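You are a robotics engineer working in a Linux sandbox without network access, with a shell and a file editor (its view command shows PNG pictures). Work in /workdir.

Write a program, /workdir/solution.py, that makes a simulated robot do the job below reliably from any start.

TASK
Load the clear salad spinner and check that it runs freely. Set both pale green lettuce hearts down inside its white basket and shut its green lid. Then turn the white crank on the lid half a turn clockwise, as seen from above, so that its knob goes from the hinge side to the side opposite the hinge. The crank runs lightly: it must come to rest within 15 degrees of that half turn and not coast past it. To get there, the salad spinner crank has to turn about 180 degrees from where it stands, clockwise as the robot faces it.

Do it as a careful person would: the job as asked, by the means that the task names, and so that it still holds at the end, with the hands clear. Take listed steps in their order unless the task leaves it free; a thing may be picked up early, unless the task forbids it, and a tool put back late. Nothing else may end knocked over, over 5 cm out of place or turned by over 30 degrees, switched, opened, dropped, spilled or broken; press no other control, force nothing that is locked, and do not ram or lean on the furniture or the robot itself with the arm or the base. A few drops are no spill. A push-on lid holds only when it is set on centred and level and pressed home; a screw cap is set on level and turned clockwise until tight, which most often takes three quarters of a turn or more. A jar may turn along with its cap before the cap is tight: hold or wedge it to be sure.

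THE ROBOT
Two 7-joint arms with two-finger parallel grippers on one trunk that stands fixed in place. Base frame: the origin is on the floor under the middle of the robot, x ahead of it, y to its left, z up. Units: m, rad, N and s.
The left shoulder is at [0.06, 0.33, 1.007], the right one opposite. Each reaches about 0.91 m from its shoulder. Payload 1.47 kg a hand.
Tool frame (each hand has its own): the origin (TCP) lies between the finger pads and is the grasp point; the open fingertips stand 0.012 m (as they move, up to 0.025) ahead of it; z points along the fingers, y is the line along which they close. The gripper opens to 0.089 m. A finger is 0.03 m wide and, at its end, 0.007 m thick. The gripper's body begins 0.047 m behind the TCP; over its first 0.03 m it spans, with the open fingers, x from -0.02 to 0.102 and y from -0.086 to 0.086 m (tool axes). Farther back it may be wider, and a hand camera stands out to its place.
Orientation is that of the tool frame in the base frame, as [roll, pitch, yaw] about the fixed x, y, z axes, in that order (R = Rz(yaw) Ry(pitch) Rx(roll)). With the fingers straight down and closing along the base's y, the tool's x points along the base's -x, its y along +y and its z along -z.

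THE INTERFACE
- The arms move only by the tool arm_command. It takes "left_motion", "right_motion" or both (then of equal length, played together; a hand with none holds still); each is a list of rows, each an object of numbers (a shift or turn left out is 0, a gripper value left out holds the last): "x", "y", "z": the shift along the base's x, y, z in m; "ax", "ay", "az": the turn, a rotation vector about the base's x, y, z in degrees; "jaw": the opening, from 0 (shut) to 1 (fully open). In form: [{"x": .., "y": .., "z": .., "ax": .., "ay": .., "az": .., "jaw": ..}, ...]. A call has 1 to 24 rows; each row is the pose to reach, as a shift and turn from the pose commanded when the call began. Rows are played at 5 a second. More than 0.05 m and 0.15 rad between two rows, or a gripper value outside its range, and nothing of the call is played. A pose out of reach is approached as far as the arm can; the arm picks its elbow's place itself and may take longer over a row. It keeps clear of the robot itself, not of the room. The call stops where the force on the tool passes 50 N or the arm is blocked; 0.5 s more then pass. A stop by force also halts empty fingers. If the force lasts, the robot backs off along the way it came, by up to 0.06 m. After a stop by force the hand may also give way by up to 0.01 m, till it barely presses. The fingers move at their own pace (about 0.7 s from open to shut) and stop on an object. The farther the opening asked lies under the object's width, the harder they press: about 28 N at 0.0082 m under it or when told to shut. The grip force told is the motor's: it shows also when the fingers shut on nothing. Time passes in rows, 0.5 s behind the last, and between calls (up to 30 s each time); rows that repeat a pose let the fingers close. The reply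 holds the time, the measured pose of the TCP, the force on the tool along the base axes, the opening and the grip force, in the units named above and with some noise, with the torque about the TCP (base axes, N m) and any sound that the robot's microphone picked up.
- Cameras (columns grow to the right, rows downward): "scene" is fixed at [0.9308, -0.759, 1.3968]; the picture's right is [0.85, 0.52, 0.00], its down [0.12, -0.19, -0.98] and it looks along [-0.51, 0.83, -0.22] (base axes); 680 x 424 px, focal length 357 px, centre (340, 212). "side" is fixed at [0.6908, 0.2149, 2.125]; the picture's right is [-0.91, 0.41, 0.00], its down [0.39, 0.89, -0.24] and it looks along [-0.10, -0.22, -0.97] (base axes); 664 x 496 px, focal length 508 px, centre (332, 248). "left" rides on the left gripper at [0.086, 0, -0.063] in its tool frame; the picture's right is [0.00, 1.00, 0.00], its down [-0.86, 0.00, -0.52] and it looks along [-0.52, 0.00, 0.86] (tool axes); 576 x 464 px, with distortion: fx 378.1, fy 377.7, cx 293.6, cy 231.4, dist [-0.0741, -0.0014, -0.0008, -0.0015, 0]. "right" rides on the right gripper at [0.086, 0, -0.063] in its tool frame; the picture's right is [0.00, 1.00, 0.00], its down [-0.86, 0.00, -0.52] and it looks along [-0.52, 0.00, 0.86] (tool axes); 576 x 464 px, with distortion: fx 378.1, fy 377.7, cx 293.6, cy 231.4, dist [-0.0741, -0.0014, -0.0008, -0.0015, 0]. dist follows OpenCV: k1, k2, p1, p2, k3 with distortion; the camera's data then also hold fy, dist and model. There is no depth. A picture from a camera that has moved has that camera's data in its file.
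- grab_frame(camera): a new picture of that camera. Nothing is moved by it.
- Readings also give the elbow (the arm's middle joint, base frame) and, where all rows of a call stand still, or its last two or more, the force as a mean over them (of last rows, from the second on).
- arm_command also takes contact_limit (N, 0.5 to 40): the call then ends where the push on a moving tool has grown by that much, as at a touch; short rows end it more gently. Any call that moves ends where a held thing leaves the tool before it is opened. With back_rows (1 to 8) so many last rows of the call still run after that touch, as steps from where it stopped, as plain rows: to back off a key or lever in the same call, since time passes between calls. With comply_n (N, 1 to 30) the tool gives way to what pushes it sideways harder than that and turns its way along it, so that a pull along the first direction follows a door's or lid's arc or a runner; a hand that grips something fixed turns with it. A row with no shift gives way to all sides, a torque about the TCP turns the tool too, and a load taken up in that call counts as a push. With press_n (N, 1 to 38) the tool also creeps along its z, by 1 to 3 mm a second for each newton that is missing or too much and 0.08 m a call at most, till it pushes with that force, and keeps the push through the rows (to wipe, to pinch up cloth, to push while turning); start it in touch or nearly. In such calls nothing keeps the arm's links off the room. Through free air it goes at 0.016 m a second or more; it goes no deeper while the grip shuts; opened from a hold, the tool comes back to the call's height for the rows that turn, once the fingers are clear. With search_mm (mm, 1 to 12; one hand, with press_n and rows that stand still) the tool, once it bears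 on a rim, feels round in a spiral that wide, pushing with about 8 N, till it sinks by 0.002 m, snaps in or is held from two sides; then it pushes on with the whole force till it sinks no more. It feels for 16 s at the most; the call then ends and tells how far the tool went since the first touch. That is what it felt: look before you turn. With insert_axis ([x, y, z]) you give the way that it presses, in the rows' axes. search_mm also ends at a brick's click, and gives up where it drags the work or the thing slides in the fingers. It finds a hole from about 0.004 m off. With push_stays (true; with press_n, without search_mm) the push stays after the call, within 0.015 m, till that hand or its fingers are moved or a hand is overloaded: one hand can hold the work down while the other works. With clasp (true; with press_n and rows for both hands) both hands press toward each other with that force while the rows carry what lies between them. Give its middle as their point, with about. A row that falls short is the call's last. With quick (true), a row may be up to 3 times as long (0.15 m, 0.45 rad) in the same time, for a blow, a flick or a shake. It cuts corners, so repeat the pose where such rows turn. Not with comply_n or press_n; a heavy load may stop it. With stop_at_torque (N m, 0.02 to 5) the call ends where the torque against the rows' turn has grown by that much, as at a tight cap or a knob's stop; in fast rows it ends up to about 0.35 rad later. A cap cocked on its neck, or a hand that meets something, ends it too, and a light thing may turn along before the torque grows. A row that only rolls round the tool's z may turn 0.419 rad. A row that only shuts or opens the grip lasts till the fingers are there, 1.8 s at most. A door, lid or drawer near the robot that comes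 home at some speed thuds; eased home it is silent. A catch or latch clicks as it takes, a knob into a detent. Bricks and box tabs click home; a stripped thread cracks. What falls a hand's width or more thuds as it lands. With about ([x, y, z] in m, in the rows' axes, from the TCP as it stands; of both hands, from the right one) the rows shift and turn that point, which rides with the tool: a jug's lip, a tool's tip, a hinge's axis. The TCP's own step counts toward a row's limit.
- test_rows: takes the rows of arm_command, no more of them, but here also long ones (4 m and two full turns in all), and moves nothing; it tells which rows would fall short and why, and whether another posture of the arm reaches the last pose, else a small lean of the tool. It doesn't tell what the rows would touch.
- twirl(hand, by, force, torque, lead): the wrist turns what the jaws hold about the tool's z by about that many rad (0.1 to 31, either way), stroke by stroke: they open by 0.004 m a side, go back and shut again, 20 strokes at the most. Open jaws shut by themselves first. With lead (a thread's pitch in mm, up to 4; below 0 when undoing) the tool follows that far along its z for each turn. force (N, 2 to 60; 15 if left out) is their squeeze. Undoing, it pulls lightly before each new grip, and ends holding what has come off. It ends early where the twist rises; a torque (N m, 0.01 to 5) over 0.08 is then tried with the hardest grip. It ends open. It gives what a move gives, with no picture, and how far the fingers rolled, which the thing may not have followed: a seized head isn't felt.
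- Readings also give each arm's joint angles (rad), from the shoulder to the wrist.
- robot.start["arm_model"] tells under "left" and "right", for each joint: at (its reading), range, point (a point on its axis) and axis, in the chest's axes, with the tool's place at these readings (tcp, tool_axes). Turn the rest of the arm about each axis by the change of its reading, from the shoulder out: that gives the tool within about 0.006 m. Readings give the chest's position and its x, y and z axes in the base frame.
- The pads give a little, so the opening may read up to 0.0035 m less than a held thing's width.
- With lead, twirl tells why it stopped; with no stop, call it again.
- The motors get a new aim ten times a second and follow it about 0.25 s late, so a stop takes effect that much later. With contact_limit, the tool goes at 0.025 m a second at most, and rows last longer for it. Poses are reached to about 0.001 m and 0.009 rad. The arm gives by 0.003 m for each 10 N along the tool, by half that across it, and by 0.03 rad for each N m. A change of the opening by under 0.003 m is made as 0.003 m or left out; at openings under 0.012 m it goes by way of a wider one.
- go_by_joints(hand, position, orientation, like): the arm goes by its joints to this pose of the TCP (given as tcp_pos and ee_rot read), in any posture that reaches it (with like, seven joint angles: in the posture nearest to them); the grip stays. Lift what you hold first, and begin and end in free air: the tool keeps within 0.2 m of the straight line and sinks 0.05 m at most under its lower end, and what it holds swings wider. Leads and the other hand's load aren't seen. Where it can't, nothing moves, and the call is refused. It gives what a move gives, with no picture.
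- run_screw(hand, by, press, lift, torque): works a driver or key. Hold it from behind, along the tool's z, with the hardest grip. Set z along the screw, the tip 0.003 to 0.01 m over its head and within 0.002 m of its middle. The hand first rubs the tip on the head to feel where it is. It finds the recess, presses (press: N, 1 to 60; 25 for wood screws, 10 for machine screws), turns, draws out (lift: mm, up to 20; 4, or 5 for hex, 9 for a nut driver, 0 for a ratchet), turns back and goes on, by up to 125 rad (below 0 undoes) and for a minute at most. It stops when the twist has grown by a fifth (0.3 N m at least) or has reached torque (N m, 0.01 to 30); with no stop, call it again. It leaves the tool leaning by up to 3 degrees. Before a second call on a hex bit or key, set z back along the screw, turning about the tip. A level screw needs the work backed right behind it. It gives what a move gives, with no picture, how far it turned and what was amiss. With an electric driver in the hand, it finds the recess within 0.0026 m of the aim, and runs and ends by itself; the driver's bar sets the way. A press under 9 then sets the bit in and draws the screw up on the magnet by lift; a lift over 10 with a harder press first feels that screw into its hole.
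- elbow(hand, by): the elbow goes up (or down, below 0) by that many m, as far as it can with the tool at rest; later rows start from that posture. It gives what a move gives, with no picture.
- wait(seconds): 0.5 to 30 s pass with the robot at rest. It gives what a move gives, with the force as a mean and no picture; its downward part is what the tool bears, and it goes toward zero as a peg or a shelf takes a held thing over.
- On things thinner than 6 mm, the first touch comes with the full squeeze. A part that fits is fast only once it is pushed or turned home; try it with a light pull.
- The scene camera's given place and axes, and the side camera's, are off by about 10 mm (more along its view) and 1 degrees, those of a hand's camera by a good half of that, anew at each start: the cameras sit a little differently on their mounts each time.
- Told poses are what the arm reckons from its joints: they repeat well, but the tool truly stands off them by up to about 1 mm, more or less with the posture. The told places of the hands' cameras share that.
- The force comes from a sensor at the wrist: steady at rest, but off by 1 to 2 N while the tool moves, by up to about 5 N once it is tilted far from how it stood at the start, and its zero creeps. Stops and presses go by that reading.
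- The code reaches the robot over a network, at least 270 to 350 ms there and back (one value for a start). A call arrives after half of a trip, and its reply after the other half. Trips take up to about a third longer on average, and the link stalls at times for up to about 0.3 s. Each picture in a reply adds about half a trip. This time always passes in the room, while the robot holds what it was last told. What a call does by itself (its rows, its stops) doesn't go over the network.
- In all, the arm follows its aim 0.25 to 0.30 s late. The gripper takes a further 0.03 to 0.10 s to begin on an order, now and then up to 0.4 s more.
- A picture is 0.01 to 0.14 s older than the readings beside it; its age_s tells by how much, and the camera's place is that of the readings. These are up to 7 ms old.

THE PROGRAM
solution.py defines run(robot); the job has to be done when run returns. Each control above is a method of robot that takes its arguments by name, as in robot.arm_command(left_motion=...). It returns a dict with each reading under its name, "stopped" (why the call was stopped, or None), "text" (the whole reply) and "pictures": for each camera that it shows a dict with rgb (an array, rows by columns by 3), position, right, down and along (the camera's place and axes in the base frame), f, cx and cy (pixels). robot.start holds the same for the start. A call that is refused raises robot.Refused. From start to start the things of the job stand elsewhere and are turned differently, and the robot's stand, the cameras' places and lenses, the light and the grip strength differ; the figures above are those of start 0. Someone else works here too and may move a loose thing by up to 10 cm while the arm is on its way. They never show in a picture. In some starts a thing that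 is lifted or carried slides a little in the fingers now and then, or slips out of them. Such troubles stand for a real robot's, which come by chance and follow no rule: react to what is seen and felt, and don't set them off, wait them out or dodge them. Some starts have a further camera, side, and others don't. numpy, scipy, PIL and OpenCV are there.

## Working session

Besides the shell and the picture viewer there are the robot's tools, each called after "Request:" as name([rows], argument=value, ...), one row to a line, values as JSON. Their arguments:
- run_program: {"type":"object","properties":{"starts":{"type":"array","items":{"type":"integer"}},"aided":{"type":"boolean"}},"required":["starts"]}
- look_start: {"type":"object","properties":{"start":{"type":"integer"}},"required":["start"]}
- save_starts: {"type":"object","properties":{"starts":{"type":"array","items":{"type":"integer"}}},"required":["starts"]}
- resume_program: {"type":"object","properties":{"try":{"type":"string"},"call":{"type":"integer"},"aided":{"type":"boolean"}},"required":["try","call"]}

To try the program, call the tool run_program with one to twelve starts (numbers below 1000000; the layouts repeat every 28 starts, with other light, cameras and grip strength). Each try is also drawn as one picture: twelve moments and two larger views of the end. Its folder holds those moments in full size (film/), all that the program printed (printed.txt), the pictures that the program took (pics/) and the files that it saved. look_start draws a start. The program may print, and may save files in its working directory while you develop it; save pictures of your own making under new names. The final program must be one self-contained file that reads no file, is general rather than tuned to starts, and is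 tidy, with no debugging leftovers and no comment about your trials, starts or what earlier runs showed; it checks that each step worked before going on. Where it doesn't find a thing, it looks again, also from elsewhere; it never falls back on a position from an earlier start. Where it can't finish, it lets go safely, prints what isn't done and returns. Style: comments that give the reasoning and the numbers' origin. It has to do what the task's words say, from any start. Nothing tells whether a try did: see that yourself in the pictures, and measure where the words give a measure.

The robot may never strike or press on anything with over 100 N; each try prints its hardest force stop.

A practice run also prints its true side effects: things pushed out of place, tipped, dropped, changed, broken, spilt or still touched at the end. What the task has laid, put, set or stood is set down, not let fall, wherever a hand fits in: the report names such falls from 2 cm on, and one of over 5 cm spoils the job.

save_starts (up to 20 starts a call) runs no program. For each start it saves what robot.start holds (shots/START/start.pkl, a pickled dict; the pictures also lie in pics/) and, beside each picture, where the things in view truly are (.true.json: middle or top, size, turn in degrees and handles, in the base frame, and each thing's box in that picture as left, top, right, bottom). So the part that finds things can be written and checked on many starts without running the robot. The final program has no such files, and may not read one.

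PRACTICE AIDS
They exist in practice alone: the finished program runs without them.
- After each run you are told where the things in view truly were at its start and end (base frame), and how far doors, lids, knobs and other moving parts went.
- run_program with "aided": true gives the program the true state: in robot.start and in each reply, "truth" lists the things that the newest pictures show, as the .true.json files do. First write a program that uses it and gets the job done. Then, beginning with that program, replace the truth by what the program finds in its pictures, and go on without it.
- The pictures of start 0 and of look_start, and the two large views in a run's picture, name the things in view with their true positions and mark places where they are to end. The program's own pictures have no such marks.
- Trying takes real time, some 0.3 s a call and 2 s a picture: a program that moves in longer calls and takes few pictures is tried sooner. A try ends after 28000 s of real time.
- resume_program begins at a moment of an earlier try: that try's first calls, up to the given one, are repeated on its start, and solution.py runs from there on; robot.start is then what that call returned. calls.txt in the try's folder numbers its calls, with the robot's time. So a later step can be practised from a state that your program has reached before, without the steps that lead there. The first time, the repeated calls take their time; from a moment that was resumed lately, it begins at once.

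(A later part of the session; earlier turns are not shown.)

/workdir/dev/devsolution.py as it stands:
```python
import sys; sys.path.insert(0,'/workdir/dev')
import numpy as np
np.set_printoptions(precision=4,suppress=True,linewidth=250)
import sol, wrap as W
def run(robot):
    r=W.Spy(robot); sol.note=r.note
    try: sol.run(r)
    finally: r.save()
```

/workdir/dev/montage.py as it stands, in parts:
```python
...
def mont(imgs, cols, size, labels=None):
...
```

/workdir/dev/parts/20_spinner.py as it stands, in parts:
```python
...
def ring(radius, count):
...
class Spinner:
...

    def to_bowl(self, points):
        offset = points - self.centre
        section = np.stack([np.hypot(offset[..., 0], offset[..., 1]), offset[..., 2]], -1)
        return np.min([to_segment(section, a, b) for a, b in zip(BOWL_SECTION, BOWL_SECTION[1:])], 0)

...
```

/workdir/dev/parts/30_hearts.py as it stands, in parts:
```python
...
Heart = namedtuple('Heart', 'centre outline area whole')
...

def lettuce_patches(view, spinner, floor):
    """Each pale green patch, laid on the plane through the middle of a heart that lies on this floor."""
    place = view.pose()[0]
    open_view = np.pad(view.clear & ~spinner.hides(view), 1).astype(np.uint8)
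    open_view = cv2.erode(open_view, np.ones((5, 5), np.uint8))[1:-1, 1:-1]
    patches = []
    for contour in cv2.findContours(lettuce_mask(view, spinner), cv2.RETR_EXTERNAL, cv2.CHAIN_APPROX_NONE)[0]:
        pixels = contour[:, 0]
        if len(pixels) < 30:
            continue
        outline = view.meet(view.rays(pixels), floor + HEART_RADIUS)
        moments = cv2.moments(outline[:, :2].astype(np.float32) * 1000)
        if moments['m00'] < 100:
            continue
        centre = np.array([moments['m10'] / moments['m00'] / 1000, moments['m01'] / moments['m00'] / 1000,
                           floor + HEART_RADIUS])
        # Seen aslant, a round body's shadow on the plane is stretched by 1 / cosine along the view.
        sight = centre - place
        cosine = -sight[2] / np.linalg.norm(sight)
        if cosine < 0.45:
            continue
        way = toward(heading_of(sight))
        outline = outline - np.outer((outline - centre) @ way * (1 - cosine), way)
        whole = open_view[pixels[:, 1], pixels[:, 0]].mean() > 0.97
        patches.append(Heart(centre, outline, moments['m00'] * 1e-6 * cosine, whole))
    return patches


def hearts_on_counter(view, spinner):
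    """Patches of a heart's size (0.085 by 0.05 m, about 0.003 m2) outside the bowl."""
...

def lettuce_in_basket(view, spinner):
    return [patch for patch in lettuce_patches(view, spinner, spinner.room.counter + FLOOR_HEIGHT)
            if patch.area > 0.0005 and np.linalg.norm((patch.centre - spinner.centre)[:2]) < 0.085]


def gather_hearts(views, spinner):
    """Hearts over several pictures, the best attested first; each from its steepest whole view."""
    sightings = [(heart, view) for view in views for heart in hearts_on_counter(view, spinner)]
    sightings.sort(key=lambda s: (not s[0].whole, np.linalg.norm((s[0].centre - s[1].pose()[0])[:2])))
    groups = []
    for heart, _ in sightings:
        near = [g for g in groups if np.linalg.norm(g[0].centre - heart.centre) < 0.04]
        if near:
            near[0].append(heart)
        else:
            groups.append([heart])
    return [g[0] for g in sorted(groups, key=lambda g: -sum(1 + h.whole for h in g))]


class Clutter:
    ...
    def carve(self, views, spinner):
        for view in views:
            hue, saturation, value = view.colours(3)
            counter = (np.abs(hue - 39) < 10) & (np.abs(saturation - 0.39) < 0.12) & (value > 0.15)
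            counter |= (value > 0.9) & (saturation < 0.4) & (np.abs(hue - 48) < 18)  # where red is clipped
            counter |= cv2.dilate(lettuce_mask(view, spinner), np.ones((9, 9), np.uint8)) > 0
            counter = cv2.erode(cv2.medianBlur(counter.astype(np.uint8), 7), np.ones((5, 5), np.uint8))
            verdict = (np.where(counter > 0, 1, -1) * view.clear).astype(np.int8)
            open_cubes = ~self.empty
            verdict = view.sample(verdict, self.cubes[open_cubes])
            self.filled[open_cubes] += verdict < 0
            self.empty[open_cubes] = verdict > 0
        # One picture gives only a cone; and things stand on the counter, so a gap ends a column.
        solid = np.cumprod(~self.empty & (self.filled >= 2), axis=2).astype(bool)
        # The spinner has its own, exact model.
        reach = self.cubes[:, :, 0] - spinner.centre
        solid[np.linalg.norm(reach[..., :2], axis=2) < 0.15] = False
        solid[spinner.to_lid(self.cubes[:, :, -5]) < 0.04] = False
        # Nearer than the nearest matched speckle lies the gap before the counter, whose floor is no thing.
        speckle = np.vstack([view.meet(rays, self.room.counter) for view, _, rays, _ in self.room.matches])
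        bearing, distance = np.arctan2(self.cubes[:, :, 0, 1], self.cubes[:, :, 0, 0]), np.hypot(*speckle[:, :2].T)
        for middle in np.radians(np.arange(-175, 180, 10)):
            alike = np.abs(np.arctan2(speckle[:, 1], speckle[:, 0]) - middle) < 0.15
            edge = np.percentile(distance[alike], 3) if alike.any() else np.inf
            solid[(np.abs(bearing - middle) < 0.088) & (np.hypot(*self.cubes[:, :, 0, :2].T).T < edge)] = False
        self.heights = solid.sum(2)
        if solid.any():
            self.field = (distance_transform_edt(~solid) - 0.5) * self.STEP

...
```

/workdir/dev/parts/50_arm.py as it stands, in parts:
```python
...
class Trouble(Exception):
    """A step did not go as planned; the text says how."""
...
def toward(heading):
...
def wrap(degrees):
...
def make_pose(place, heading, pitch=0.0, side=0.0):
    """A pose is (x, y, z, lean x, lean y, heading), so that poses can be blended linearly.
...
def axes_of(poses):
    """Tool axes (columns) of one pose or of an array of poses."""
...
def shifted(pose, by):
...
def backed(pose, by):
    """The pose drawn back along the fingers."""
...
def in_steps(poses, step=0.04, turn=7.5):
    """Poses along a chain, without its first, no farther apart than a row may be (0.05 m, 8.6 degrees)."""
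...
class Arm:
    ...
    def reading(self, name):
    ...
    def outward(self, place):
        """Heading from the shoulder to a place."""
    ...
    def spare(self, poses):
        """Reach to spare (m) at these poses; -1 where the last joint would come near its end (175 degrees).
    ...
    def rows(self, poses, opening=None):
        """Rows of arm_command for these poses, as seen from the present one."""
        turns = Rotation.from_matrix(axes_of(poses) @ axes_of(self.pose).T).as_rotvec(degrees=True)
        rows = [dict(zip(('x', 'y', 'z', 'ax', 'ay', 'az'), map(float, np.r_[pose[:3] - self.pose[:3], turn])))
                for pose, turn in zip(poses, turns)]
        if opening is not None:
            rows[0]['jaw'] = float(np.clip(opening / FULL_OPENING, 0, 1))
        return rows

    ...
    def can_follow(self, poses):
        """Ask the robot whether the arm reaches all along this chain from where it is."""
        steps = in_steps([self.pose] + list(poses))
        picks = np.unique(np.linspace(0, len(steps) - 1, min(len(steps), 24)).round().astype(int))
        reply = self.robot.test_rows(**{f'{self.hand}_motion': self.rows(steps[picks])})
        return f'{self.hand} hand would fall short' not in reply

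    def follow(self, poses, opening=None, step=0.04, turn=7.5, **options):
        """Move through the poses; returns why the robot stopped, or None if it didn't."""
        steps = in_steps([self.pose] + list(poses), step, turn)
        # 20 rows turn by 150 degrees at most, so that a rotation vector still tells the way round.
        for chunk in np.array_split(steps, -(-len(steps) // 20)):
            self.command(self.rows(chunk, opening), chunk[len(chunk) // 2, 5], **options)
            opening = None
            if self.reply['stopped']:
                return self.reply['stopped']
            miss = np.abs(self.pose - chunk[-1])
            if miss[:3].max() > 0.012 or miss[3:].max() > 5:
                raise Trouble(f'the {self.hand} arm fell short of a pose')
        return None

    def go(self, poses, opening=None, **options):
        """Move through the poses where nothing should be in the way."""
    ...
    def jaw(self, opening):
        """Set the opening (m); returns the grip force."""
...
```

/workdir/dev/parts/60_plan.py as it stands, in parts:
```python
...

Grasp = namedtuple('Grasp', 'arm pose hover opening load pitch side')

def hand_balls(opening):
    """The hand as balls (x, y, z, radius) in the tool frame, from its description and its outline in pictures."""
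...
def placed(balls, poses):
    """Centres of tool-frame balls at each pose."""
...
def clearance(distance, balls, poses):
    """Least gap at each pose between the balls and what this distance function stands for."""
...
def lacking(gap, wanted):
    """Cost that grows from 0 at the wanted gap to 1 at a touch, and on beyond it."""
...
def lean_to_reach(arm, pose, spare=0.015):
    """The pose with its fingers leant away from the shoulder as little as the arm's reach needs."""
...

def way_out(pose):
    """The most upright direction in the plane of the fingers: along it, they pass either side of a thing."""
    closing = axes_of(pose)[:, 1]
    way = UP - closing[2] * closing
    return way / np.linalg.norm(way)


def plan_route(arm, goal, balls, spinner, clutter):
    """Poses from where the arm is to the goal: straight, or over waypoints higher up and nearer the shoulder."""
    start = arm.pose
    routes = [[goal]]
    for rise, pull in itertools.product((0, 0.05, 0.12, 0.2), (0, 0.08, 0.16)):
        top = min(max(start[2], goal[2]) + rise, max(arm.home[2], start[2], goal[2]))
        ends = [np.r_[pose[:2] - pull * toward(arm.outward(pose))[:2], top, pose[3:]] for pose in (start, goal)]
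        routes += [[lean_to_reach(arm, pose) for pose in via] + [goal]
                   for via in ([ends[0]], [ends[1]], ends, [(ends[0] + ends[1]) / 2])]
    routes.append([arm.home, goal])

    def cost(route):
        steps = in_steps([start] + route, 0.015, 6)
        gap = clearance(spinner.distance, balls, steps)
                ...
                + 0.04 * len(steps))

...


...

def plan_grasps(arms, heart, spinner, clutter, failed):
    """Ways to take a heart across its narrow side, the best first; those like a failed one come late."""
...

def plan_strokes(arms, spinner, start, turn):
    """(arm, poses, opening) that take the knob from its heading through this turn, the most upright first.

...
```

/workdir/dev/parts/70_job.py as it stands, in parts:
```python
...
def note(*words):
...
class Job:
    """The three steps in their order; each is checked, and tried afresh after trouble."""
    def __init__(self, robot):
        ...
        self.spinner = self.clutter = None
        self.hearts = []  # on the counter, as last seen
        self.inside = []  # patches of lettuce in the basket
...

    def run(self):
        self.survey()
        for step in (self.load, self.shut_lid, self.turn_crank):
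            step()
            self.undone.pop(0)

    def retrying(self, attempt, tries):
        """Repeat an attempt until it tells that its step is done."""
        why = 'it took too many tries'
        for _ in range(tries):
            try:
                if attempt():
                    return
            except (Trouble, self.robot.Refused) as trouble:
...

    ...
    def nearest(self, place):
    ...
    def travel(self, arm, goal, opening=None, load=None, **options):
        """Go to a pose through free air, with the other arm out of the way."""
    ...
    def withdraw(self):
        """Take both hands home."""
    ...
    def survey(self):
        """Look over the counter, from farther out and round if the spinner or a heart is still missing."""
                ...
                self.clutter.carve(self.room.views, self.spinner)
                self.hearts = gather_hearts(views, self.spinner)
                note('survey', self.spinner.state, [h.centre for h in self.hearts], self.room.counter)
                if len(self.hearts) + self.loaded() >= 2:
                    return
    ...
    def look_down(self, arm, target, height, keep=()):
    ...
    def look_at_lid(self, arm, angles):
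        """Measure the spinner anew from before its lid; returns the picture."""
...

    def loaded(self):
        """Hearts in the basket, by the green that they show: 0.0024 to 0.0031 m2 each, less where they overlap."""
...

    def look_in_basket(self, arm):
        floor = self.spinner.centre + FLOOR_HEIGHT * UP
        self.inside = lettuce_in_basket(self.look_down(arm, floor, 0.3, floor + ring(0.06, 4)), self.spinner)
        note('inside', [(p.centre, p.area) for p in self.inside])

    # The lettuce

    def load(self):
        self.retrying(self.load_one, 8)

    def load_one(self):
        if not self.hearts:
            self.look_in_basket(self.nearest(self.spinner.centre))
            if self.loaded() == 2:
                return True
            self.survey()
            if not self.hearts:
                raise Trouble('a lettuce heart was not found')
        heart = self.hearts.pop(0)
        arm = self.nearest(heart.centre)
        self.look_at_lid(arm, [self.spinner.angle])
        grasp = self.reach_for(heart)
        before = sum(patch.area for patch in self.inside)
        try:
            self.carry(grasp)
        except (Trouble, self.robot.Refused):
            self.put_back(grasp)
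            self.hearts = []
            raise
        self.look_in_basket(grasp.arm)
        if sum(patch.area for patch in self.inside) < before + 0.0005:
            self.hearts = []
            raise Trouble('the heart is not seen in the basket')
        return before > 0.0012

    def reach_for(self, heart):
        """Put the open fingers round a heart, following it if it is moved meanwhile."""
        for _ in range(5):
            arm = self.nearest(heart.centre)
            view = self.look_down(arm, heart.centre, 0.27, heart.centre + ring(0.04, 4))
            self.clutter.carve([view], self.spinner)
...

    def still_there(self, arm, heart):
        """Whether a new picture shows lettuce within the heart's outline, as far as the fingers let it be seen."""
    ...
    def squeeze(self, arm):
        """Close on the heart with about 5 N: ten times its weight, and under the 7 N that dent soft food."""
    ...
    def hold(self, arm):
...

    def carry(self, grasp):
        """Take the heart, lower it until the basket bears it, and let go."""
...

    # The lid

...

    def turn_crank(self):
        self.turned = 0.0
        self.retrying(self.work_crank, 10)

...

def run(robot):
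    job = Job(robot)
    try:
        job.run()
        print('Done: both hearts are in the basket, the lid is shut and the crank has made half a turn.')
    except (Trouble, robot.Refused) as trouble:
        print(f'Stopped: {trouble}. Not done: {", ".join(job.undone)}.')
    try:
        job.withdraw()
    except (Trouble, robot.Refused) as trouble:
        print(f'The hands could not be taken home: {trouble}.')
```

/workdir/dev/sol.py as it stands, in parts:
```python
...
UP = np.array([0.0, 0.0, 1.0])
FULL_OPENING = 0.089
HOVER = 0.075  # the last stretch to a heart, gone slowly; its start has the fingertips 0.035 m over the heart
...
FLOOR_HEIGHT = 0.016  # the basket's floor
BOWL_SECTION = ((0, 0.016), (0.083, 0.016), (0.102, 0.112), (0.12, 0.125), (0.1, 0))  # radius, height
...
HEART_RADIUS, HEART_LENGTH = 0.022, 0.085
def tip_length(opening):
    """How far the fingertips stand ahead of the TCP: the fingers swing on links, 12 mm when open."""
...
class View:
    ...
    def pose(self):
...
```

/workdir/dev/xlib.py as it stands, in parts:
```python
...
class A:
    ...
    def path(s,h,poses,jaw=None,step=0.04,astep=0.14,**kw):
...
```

Request:
resume_program(try="020_start2", call=94, aided=true)

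```text
start 2: the program ran to its end; ended at 207 s after 17 calls; force stops 0; side effects: none; picture: runs/023_start2/film.png
truly, at the start (base frame, m): lettuce heart middle [0.579, 0.345, 0.932], turned -90.0 degrees; salad spinner basket inside top [0.65, 0.05, 0.926], turned -90.0 degrees; lettuce heart middle [0.657, -0.306, 0.93], turned 2.0 degrees; salad spinner lid middle [0.782, 0.05, 1.172], turned to 90.0 degrees (shut 0.0, open 100.0); salad spinner crank middle [0.808, 0.05, 1.137], turned to -90.0 degrees (shut 0.0, open 360.0)
truly, at the end (base frame, m): lettuce heart middle [0.659, 0.031, 0.948], turned -158.0 degrees; salad spinner basket inside top [0.65, 0.05, 0.926], turned -42.0 degrees; lettuce heart middle [0.607, 0.056, 0.946], turned 60.0 degrees; salad spinner lid middle [0.783, 0.05, 1.172], turned to 90.1 degrees (shut 0.0, open 100.0); salad spinner crank middle [0.808, 0.05, 1.137], turned to -90.0 degrees (shut 0.0, open 360.0); salad spinner basket middle [0.65, 0.05, 0.958], turned to -48.2 degrees (shut 0.0, open 360.0); salad spinner middle [0.656, 0.05, 0.975], turned -90.0 degrees; coffee mill crank middle [0.93, -0.049, 1.1], turned to 0.0 degrees (shut 0.0, open 360.0); coffee mill drawer middle [0.911, 0.02, 0.938], slid to 0.0 (shut 0.0, open 0.075); hand coffee mill middle [0.93, 0.02, 0.994], turned -90.0 degrees; filled dumpling wrapper middle [0.825, 0.25, 0.931], turned -90.0 degrees; bean glass middle [0.93, -0.106, 0.953], turned -90.0 degrees; blue-sprig dumpling plate middle [0.86, 0.25, 0.919], turned -4.0 degrees; filled dumpling wrapper middle [0.895, 0.25, 0.931], turned -90.0 degrees; peninsula top drawer middle [0.703, 0.234, 0.769], slid to 0.0 (shut 0.0, open 0.408); lever nutcracker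 middle [0.898, -0.25, 0.945], turned -90.0 degrees
truly, parts that move: salad spinner lid turns from 0 (shut) to 100 (open) degrees: 90 at the start, 90 to 90.1 on the way, 90.1 at the end; salad spinner crank turns from 0 (shut) to 360 (open) degrees: -90 at the start, -90 to -90 on the way, -90 at the end; salad spinner basket turns from 0 (shut) to 360 (open) degrees: 0.1 at the start, -49.9 to 0.1 on the way, -48.2 at the end; peninsula top drawer slides from 0 (shut) to 408 (open) mm: 0 at the start, 0 to 0 on the way, 0 at the end; coffee mill drawer slides from 0 (shut) to 75 (open) mm: 0 at the start, 0 to 0 on the way, 0 at the end; coffee mill crank turns from 0 (shut) to 360 (open) degrees: 0 at the start, 0 to 0 on the way, 0 at the end
182.9 [ 0.6201  0.0501  1.1297 30.9971  0.0591  0.2612] 0.0888 0.1 [-0.2, 0.3, -0.2] [([0.649, 0.037, 0.947], 169.0, 5), ([0.627, 0.085, 0.946], 7.0, 21)]
185.5 [  0.6492   0.0338   1.0986  11.9401  -2.5324 -11.0228] 0.064 0.1 [-0.2, 0.4, 0.6] [([0.649, 0.037, 0.947], 169.0, 5), ([0.627, 0.085, 0.946], 7.0, 21)]
None
192.6 [  0.6488   0.0343   0.9555  11.509   -2.0499 -11.0943] 0.064 0.1 [0.0, 0.1, -0.1] [([0.66, 0.036, 0.948], -153.0, 6), ([0.607, 0.055, 0.946], 61.0, 26)]
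0.0
4.6
12.3
199.1 [  0.6492   0.0343   0.9862  11.511   -2.0384 -11.037 ] 0.0488 12.1 [0.1, 0.1, -0.9] [([0.659, 0.031, 0.977], -157.0, 7), ([0.607, 0.056, 0.946], 60.0, 26)]
stopped in row 5 (left hand): the force on the tool changed by as much as was asked; the commanded pose now lies on the row's line, as far along as the tool got
202.1 [  0.6502   0.0341   0.9563  11.5992  -2.1853 -11.1059] 0.0488 12.0 [0.0, 0.3, 0.5] [([0.659, 0.03, 0.948], -157.0, 7), ([0.607, 0.056, 0.946], 60.0, 26)]
206.7 [  0.6491   0.0345   1.1058  11.5948  -2.2084 -11.2205] 0.058 0.0 [0.0, 0.2, 0.0] [([0.659, 0.031, 0.948], -158.0, 7), ([0.607, 0.056, 0.946], 60.0, 26)]
```

```bash
cd /workdir
ls runs/021_start2/pics runs/019_start2/pics | grep png | tr '\n' ' '; python - <<'E'
import sys,glob,cv2; sys.path.insert(0,'dev')
from montage import mont
fs=['runs/016_start2/pics/102_left.png',sorted(glob.glob('runs/021_start2/pics/*left.png'))[1],sorted(glob.glob('runs/019_start2/pics/*left.png'))[-1],'runs/016_start2/pics/071_left.png','runs/016_start2/pics/078_left.png',sorted(glob.glob('runs/018_start2/pics/*left.png'))[-1]]
print(fs)
cv2.imwrite('view/m.png',mont([cv2.imread(f) for f in fs],3,(576,464)))
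E
```

```text
097_left.png 100_left.png 102_left.png 124_left.png 127_left.png 129_left.png 135_left.png 137_left.png 140_left.png ['runs/016_start2/pics/102_left.png', 'runs/021_start2/pics/127_left.png', 'runs/019_start2/pics/102_left.png', 'runs/016_start2/pics/071_left.png', 'runs/016_start2/pics/078_left.png', 'runs/018_start2/pics/105_left.png']
```

View /workdir/view/m.png

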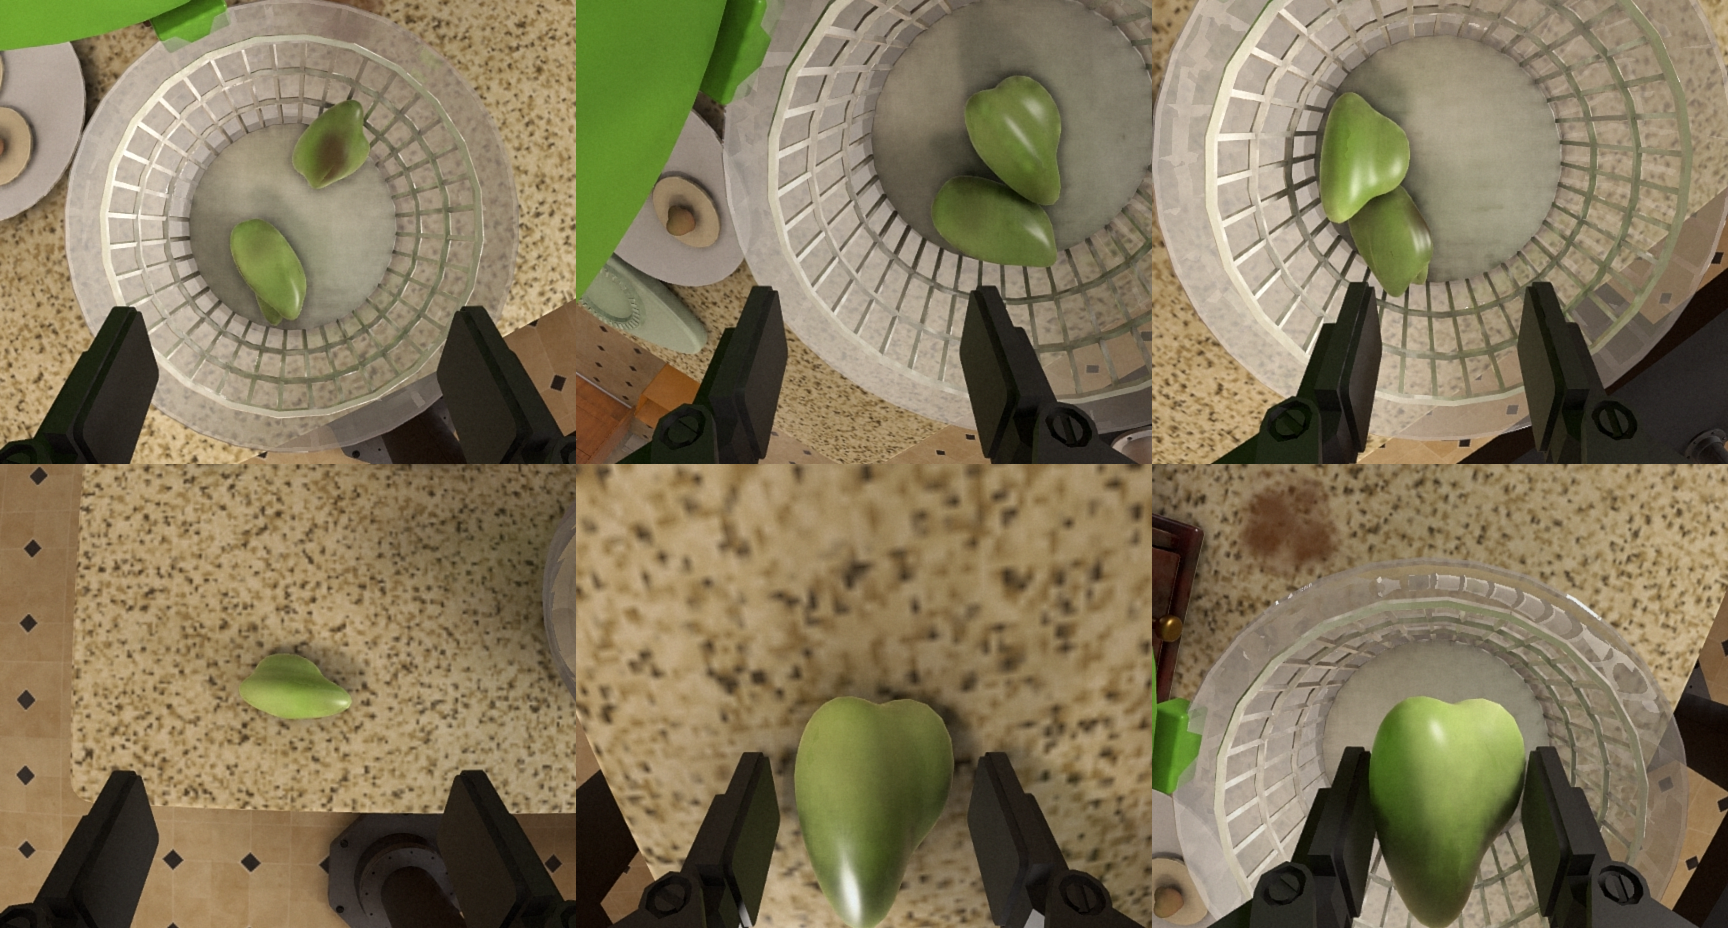

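```bash
cd /workdir; cp dev/devsolution.py solution.py; cp -r dev/parts dev/parts_v1; python - <<'E'
import re
def sub(path, old, new, count=1):
    s=open(path).read()
    assert old in s, (path, old[:60])
    open(path,'w').write(s.replace(old,new,count))
def between(path, a, b, new):
    s=open(path).read()
    i=s.index(a); j=s.index(b,i) if b else len(s)
    open(path,'w').write(s[:i]+new+s[j:])

H='dev/parts/30_hearts.py'
between(H,'def lettuce_in_basket','def gather_hearts','''def hearts_in_basket(view, spinner):
    """The one or two hearts that the basket shows."""
    patches = [patch for patch in lettuce_patches(view, spinner, spinner.room.counter + FLOOR_HEIGHT)
               if patch.area > 0.0008 and spinner.holds(patch.centre)]
    patches.sort(key=lambda patch: -patch.area)
    return parted(patches[0]) if len(patches) == 1 else patches[:2]


def parted(patch):
    """The patch as it is, or as two hearts that touch: cut where that leaves the parts most nearly convex."""
    def hull(part):
        return cv2.contourArea(cv2.convexHull(part[:, :2].astype(np.float32)))

    outline = patch.outline[::max(len(patch.outline) // 60, 1)]
    cuts = [(outline[i:j + 1], np.vstack([outline[j:], outline[:i + 1]]))
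            for i, j in itertools.combinations(range(len(outline)), 2)]
    cuts = [cut for cut in cuts if min(map(hull, cut)) > max(0.3 * patch.area, 0.0009)]
    if not cuts:
        return [patch]
    cut = min(cuts, key=lambda cut: sum(map(hull, cut)) + 0.002 * np.linalg.norm(cut[0][0] - cut[0][-1]))
    # One heart shows 0.0031 m2 at most and is all but convex.
    if patch.area < 0.0037 and (patch.area < 0.003 or sum(map(hull, cut)) > 0.92 * hull(outline)):
        return [patch]
    parts = [np.vstack([part, np.linspace(part[-1], part[0], 12)[1:-1]]) for part in cut]
    return [Heart(centroid(part), part, hull(part), False) for part in parts]


''')
sub(H,'''        moments = cv2.moments(outline[:, :2].astype(np.float32) * 1000)
        if moments['m00'] < 100:
            continue
        centre = np.array([moments['m10'] / moments['m00'] / 1000, moments['m01'] / moments['m00'] / 1000,
                           floor + HEART_RADIUS])
''','''        area = cv2.contourArea(outline[:, :2].astype(np.float32))
        if area < 0.0001:
            continue
        centre = centroid(outline)
''')
sub(H,"moments['m00'] * 1e-6 * cosine","area * cosine")
sub(H,'def lettuce_patches','''def centroid(outline):
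    moments = cv2.moments(outline[:, :2].astype(np.float32) * 1000)
    return np.r_[np.array([moments['m10'], moments['m01']]) / moments['m00'] / 1000, outline[0, 2]]


def lettuce_patches''')
sub(H,"        self.heights = solid.sum(2)\n","")

S='dev/parts/20_spinner.py'
sub(S,'    def to_bowl','''    def holds(self, place):
        """Whether a place lies within the basket, seen from above."""
        return np.linalg.norm((place - self.centre)[:2]) < 0.09

    def to_bowl''')

A='dev/parts/50_arm.py'
sub(A,'''.as_rotvec(degrees=True)
        rows =''','''.as_rotvec(degrees=True)
        # Past half a turn, a rotation vector has to keep its way round.
        for before, turn in zip(turns, turns[1:]):
            if np.linalg.norm(turn - before) > 180:
                turn -= 360 * turn / np.linalg.norm(turn)
        rows =''')
between(A,"        steps = in_steps([self.pose] + list(poses))\n        picks","    def follow",'''        chains = (in_steps([self.pose] + list(poses), 0.02 * k, 4 * k) for k in itertools.count(2))
        reply = self.robot.test_rows(**{f'{self.hand}_motion': self.rows(next(c for c in chains if len(c) <= 24))})
        return f'{self.hand} hand would fall short' not in reply

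''')
sub(A,'''        # 20 rows turn by 150 degrees at most, so that a rotation vector still tells the way round.
        for chunk in np.array_split(steps, -(-len(steps) // 20)):''','''        for chunk in np.array_split(steps, -(-len(steps) // 24)):''')

P='dev/parts/60_plan.py'
sub(P,"Grasp = namedtuple('Grasp', 'arm pose hover opening load pitch side')","Grasp = namedtuple('Grasp', 'arm pose hover opening load pitch side in_basket')")
between(P,'def plan_grasps','def plan_strokes','''def to_hearts(hearts):
    """Distance function of lying hearts, each taken as balls along its length."""
    middles = [np.full(3, 9.0)]  # far away, for when there is no heart
    for heart in hearts:
        flat = (heart.outline - heart.centre)[:, :2]
        along = np.linalg.eigh(np.cov(flat.T))[1][:, 1]
        ends = np.percentile(flat @ along, [0, 100]) + [HEART_RADIUS, -HEART_RADIUS]
        middles += list(heart.centre + np.outer(np.linspace(*ends, 4), np.r_[along, 0]))
    return lambda points: np.min([np.linalg.norm(points - middle, axis=-1) for middle in middles], 0) - HEART_RADIUS


def plan_grasps(arms, heart, others, spinner, clutter, failed):
    """Ways to take a heart across its narrow side, the best first; those like a failed one come late."""
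    flat = heart.outline - heart.centre
    narrow = min(np.arange(0, 180, 2), key=lambda h: np.ptp(flat @ toward(h)))
    body = heart.centre + np.outer((-0.02, 0, 0.02), toward(narrow - 90))
    to_others = to_hearts(others)
    in_basket = spinner.holds(heart.centre)
    # In the basket room is short: a finger may come down on the heart's flank and wedge it off the wall.
    wanted, depth, rise, wedges = (0.006, 0.008, 0.12, (0, 0.008, 0.014)) if in_basket else (0.015, 0.013, HOVER, (0,))
    pitch, side = np.array(list(itertools.product(range(-30, 46, 5), range(-28, 29, 4)))).T
    options = []
    for turn, wedge in itertools.product((0, -12, 12, -24, 24), wedges):
        along, across = toward(narrow + turn - 90), toward(narrow + turn)
        # The pads are 0.03 m wide: centre them on the outline that they will meet, but open for all of it.
        between = flat[np.abs(flat @ along) < 0.015] @ across
        middle = heart.centre + across * (between.max() + between.min()) / 2
        opening = min(2 * np.abs((heart.outline - middle) @ across).max() + 0.016, FULL_OPENING)
        middle += wedge * across * np.sign((spinner.centre - middle) @ across)
        balls = hand_balls(opening)
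        # The fingers grow longer as they close.
        tips = np.vstack([balls[balls[:, 2] > 0], hand_balls(2 * HEART_RADIUS)[balls[:, 2] > 0]])
        for arm, flip in itertools.product(arms, (-90, 90)):
            out = arm.outward(middle)
            heading = out + wrap(narrow + turn + flip - out)
            poses = np.array([make_pose(middle, heading, p, s) for p, s in zip(pitch, side)])
            fingers = axes_of(poses)[:, :, 2]
            # The tips go past the heart's middle by the depth, or less where they would come within 4 mm of its floor.
            poses[:, :3] += fingers * (depth - tip_length(opening))
            low = (placed(tips, poses)[..., 2] - tips[:, 3]).min(1) - (heart.centre[2] - HEART_RADIUS)
            short = np.maximum(0.004 - low, 0) / -fingers[:, 2]
            poses[:, :3] -= fingers * short[:, None]
            if arm.spare(poses).max() < 0.008:
                continue
            for ways in (-fingers, way_out(poses)):
                stages = [poses + np.c_[ways * lift, 0 * ways] for lift in np.linspace(0, rise, 5)]
                gap = np.min([clearance(spinner.distance, balls, stage) for stage in stages], 0)
                crowd = np.minimum(lacking(clearance(clutter.distance, balls, np.vstack(stages)), 0.015), 6)
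                # The basket is best entered with the camera on the far side and some 20 degrees of pitch.
                cost = (15 * lacking(gap, wanted) + 0.25 * crowd.reshape(5, -1).sum(0) + (turn / 15) ** 2
                        + 0.1 * lacking(clearance(to_others, tips, poses), 0.004) + (wedge / 0.008) ** 2
                        + (short / 0.005) ** 2 + (side / 16) ** 2 + ((pitch - 12) / 25) ** 2
                        + ((heading - out) / 140) ** 2 + 2 * np.linalg.norm(middle - arm.shoulder))
                for bad in failed:
                    if np.linalg.norm(bad[:3] - middle) < 0.03:
                        cost += 6 * np.exp(-(((poses - bad)[:, 3:] / 15) ** 2).sum(1))
                reach = np.minimum(arm.spare(poses), arm.spare(stages[-1]))
                fit = (gap > 0.002) & (short < depth - 0.001) & (reach > 0.008)
                for i in np.nonzero(fit)[0][np.argsort(cost[fit])[:2]]:
                    load = np.c_[(body - poses[i, :3]) @ axes_of(poses[i]), np.full(3, HEART_RADIUS)]
                    options.append((cost[i], Grasp(arm, poses[i], stages[-1][i], opening, load,
                                                   pitch[i], side[i], in_basket)))
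    return [grasp for _, grasp in sorted(options, key=lambda option: option[0])]


def lifted(grasp):
    """Where a heart is raised to before it moves sideways: within the basket, just clear of the floor."""
    return grasp.pose + (grasp.hover - grasp.pose) * (0.25 if grasp.in_basket else 1)


def plan_setting_down(grasp, others, spinner, failed):
    """Shafts of poses, top to bottom, that rest the held heart on the basket's floor; the best first."""
    arm, load = grasp.arm, grasp.load
    balls = hand_balls(grasp.opening - 0.004)
    out = arm.outward(spinner.centre)
    spots = np.array([(x, y, 0) for x, y in itertools.product(np.arange(-0.045, 0.046, 0.0075), repeat=2)
                      if np.hypot(x, y) < 0.046])
    headings = grasp.pose[5] + np.arange(-45, 46, 15) if grasp.in_basket else out + np.arange(-135, 136, 15)
    turns = np.array(list(itertools.product(headings, range(-20, 41, 5), range(-24, 25, 6))))
    bases = np.array([make_pose(np.zeros(3), *turn) for turn in turns])
    held = placed(load, bases)
    bases[:, :3] = spinner.centre - held[:, 1]
    bases[:, 2] += FLOOR_HEIGHT + HEART_RADIUS + held[:, 1, 2] - held[..., 2].min(1)
    # The heart should arrive as level as it lay, so that it has nowhere to fall when let go, and by a short way.
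    effort = ((turns[:, 1] - grasp.pitch) / 20) ** 2 + ((turns[:, 2] - grasp.side) / 30) ** 2 + (turns[:, 2] / 25) ** 2
    effort += ((turns[:, 0] - grasp.pose[5]) / 120) ** 2 + 1000 * (arm.spare(bases) < 0)
    order = np.argsort(effort)[:250]
    poses = (bases[order, None] + np.c_[spots, 0 * spots]).reshape(-1, 6)
    cost = np.repeat(effort[order], len(spots))
    gap = clearance(spinner.distance, balls, poses)
    fit = (gap > 0.001) & (arm.spare(poses) > 0.008)
    poses, cost, gap = poses[fit], cost[fit], gap[fit]
    held = placed(load, poses)
    wall = BOWL_SECTION[1][0] - HEART_RADIUS - np.linalg.norm((held - spinner.centre)[..., :2], axis=2).max(1)
    cost += 8 * lacking(gap, 0.01) + 2 * lacking(wall, 0.004)
    if others:
        cost += 0.3 * lacking(clearance(to_hearts(others), np.vstack([load, balls[balls[:, 2] > -0.03]]), poses), 0.004)
    else:
        # Two hearts fit side by side when the first lies 0.035 m off the middle.
        aside = np.abs(np.einsum('ni,ni->n', (held[:, 1] - spinner.centre) * [1, 1, 0], axes_of(poses)[:, :, 1]))
        cost += 6 * lacking(aside, 0.04)
    for bad in failed:
        cost += 6 * np.exp(-(((poses - bad) / [0.015, 0.015, 1, 20, 20, 30]) ** 2).sum(1))
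    for i in np.argsort(cost)[:60]:
        # Straight up, leaning as the reach demands, till the heart is 0.03 m over the rim.
        shaft = np.array([lean_to_reach(arm, shifted(poses[i], lift * UP), 0.008) for lift in np.linspace(0.14, 0, 6)])
        steps = in_steps([*shaft, shaft[-2], lifted(grasp)] if grasp.in_basket else shaft, 0.01)
        if (arm.spare(steps).min() > 0.004
                and clearance(spinner.distance, balls, steps).min() > min(0.005, gap[i]) - 0.001):
            yield shaft


''')
between(P,'def way_out','def plan_route','''def way_out(poses):
    """The most upright direction in the plane of the fingers: along it, they pass either side of a thing."""
    closing = axes_of(poses)[..., 1]
    way = UP - closing[..., 2:] * closing
    return way / np.linalg.norm(way, axis=-1, keepdims=True)


''')

J='dev/parts/70_job.py'
between(J,"        self.hearts = []  # on","    def run",'''        self.outside = []  # hearts on the counter, as last seen
        self.inside = []  # hearts in the basket
        self.laid = 0  # how many of those were set down by hand
        self.last_laid = None  # the middle of the latest one
        self.failed = []  # poses at which the hand met something
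        self.turned = 0.0  # the crank's turn so far, degrees clockwise from the hinge
        self.undone = ['set both lettuce hearts down in the basket', 'shut the lid', 'turn the crank']

''')
sub(J,'''    def turn_crank(self):
        self.turned = 0.0
''','''    def turn_crank(self):
''')
between(J,"        self.survey()\n        for step","    def retrying",'''        self.survey()
        for step, words in zip((self.load, self.shut_lid, self.turn_crank), list(self.undone)):
            try:
                step()
                self.undone.remove(words)
            except Trouble as trouble:
                # A heart that fell in and can't be taken again is no reason to leave the rest undone.
                if step != self.load or len(self.inside) < 2:
                    raise
                print(f'A heart stays as it fell into the basket: {trouble}.')

''')
sub(J,'''                self.hearts = gather_hearts(views, self.spinner)
                note('survey', self.spinner.state, [h.centre for h in self.hearts], self.room.counter)
                if len(self.hearts) + self.loaded() >= 2:''','''                self.outside = gather_hearts(views, self.spinner)
                note('survey', self.spinner.state, [h.centre for h in self.outside], self.room.counter)
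                if len(self.outside) + len(self.inside) >= 2:''')
between(J,"    def loaded(self)","    def still_there",'''    def look_in_basket(self, arm):
        floor = self.spinner.centre + FLOOR_HEIGHT * UP
        self.inside = hearts_in_basket(self.look_down(arm, floor, 0.3, floor + ring(0.06, 4)), self.spinner)
        note('inside', [(p.centre, p.area) for p in self.inside])

    # The lettuce

    def load(self):
        self.retrying(self.load_one, 12)

    def load_one(self):
        """Set one more heart down in the basket: one from the counter, or one that slipped and fell in."""
        self.look_at_lid(self.nearest((self.outside or [self.spinner])[0].centre), [self.spinner.angle])
        if not self.outside:
            self.take_stock()
        loose = sorted(self.inside, key=lambda heart: self.laid and np.linalg.norm(heart.centre - self.last_laid))
        loose = loose[self.laid:]
        try:
            grasp, shaft = self.wedge_round(loose) if loose else self.reach_for(self.outside.pop(0))
            self.carry(grasp, shaft)
        except (Trouble, self.robot.Refused):
            self.outside = []
            raise
        self.laid += 1
        self.last_laid = placed(grasp.load, shaft[-1])[0, 1]
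        self.look_in_basket(grasp.arm)
        if len(self.inside) < self.laid:
            self.outside = []
            raise Trouble('the heart is not seen in the basket')
        self.last_laid = closest(self.inside, self.last_laid).centre
        return self.laid == 2

    def take_stock(self):
        """Find both hearts anew."""
        self.look_in_basket(self.nearest(self.spinner.centre))
        self.laid = min(self.laid, len(self.inside))
        # A falling heart can knock the other aside; then there is no telling which was set down.
        if len(self.inside) == 2 and self.laid == 1:
            if sum(np.linalg.norm(heart.centre - self.last_laid) < 0.012 for heart in self.inside) != 1:
                self.laid = 0
        if len(self.inside) == self.laid < 2:
            self.survey()
            if not self.outside:
                raise Trouble('a lettuce heart was not found')

    def choose(self, heart):
        """The best grasp on a heart that the arm can follow all the way, with its shaft into the basket."""
        others = [other for other in self.inside if other is not heart]
        for grasp in plan_grasps(self.arms, heart, others + self.outside, self.spinner, self.clutter, self.failed)[:12]:
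            if grasp.arm.can_follow([grasp.hover, grasp.pose]):
                for shaft in itertools.islice(plan_setting_down(grasp, others, self.spinner, self.failed), 3):
                    if grasp.arm.can_follow([grasp.hover, *shaft]):
                        note('grasp', grasp.arm.hand, grasp.pose, grasp.hover, grasp.opening, grasp.pitch, grasp.side)
                        note('shaft', shaft[0], shaft[-1])
                        return grasp, shaft
        return None

    def wedge_round(self, hearts):
        """Work the open fingers down round one of these hearts in the basket; what lies in their way gives."""
        plan = next(filter(None, map(self.choose, sorted(hearts, key=lambda heart: -heart.area))), None)
        if plan is None:
            raise Trouble('no grasp reaches the heart')
        grasp = plan[0]
        self.failed.append(grasp.pose)
        self.travel(grasp.arm, grasp.hover, grasp.opening)
        grasp.arm.follow([grasp.pose], contact_limit=6, step=0.01)
        return plan

    def reach_for(self, heart):
        """Put the open fingers round a heart on the counter, following it if it is moved meanwhile."""
        for _ in range(5):
            view = self.look_down(self.nearest(heart.centre), heart.centre, 0.27, heart.centre + ring(0.04, 4))
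            self.clutter.carve([view], self.spinner)
            seen = closest(hearts_on_counter(view, self.spinner), heart.centre)
            if seen is None or np.linalg.norm(seen.centre - heart.centre) > 0.16:
                raise Trouble('a heart is no longer where it was')
            moved, heart = np.linalg.norm(seen.centre - heart.centre), seen
            note('heart', heart.centre, heart.area, heart.whole, moved)
            if moved > 0.03:
                continue
            plan = self.choose(heart)
            if plan is None:
                raise Trouble('no grasp reaches the heart')
            grasp = plan[0]
            arm = grasp.arm
            self.travel(arm, grasp.hover, grasp.opening)
            if not self.still_there(arm, heart):
                continue
            touched = arm.follow([grasp.pose], contact_limit=2.5, step=0.01)
            # A touch within 6 mm of the goal still leaves the pads on the heart's middle.
            if np.linalg.norm((arm.pose - grasp.pose)[:3]) > 0.006:
                self.failed.append(grasp.pose)
            elif self.still_there(arm, heart):
                if touched:
                    arm.go([backed(arm.pose, 0.003)])
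                return plan
            arm.go([grasp.hover], step=0.02)
        raise Trouble('the fingers did not get round the heart')

''')
between(J,"    def carry(self","    # The lid",'''    def carry(self, grasp, shaft):
        """Take the heart, lower it until the basket bears it, and let go."""
        arm = grasp.arm
        retreat = [grasp.hover]
        try:
            self.squeeze(arm)
            arm.go([lifted(grasp)], step=0.02)
            self.hold(arm)
            if grasp.in_basket:
                arm.go([shaft[-2]], step=0.015)
            else:
                retreat = []
                self.travel(arm, shaft[0], load=grasp.load, step=0.03)
            retreat = shaft[::-1]
            self.hold(arm)
            below = [pose for pose in shaft if pose[2] < arm.pose[2] - 0.01]
            arm.follow([*below, shifted(shaft[-1], -0.012 * UP)], contact_limit=2, step=0.01)
            self.hold(arm)
            note('landed', arm.pose[2] - shaft[-1][2])
            # Any higher than half a heart, and the hand has met the bowl; a heart on the other one may stay there.
            if arm.pose[2] - shaft[-1][2] > 0.02 and not grasp.in_basket:
                self.failed.append(shaft[-1])
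                raise Trouble('the heart met something above the floor of the basket')
        except (Trouble, self.robot.Refused):
            if arm.reading('gripper_force') > 1 and not grasp.in_basket:
                self.rise(arm, retreat)
                self.put_back(grasp)
                retreat = [grasp.hover]
            raise
        finally:
            arm.jaw(min(arm.reading('width') + 0.01, grasp.opening))
            self.rise(arm, retreat)

    def rise(self, arm, poses):
        """Go up through those of the poses that lie above the hand."""
        above = [pose for pose in poses if pose[2] > arm.pose[2] + 0.005]
        if above:
            arm.go(above, step=0.015)

    def put_back(self, grasp):
        """Set a heart that is still held down where it came from."""
        self.travel(grasp.arm, grasp.hover, load=grasp.load, step=0.03)
        grasp.arm.follow([shifted(grasp.pose, -0.005 * UP)], contact_limit=2, step=0.01)

''')
sub(H,'def gather_hearts','''def closest(hearts, place):
    return min(hearts, key=lambda heart: np.linalg.norm(heart.centre - place), default=None)


def gather_hearts''')
between(J,"def run(robot)",None,'''def run(robot):
    job = Job(robot)
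    try:
        job.run()
    except (Trouble, robot.Refused) as trouble:
        print(f'Stopped: {trouble}.')
    try:
        job.withdraw()
    except (Trouble, robot.Refused) as trouble:
        print(f'The hands could not be taken home: {trouble}.')
    print(f'Not done: {"; ".join(job.undone)}.' if job.undone else
          'Done: both hearts are in the basket, the lid is shut and the crank has made half a turn.')
''')
E
python dev/build.py; python -c "
import sys; sys.path.insert(0,'dev'); import sol"; cat dev/t_per.py | head -40
```

```text
from data import *
import time
ims=[]
for s,f in SETS.items():
    room,vs=load(f)
    t=time.time(); sp=sol.search_spinner(room,vs[:8]); t=time.time()-t
    L=T(vs[0],'salad spinner lid')[0]; B=T(vs[0],'salad spinner basket inside')[0]
    if sp is None: print(s,'NO SPINNER'); continue
    hs=sol.gather_hearts(vs[:8],sp)
    tr=np.array([h['centre'] for h in T(vs[0],'lettuce heart')])
    def err(h): d=h.centre-tr; return np.round(d[np.argmin(np.linalg.norm(d,axis=1))][:2]*1000).astype(int).tolist()
    print(s,'%.1fs'%t,np.round((sp.centre[:2]-B['top'][:2])*1000,1),round(sp.hinge-B['yaw']-90,1),round(sp.angle,1),[(err(h),round(h.area*1e4)) for h in hs],'| close',[[(err(h),round(h.area*1e4)) for h in sol.hearts_on_counter(v,sp)] for v in vs[8:]])
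    t=time.time(); c=sol.Clutter(room); c.carve(vs,sp)
    im=cv2.applyColorMap(np.clip(c.heights*12+(c.heights>0)*30,0,255).astype(np.uint8),cv2.COLORMAP_TURBO)[...,::-1].copy()
    im=cv2.resize(im,None,fx=3,fy=3,interpolation=cv2.INTER_NEAREST)
    def px(p): return (int((p[1]+1)*300+1),int((p[0]+.1)*300+1))
    for h in tr: cv2.circle(im,px(h),10,(255,255,255),1)
    cv2.circle(im,px(sp.centre),37,(255,255,255),1)
    im=im[::-1,::-1].copy(); cv2.putText(im,str(s),(5,360),0,.8,(255,255,255),2); ims.append(im)
save('m',ims[:12],3,0.93)
```

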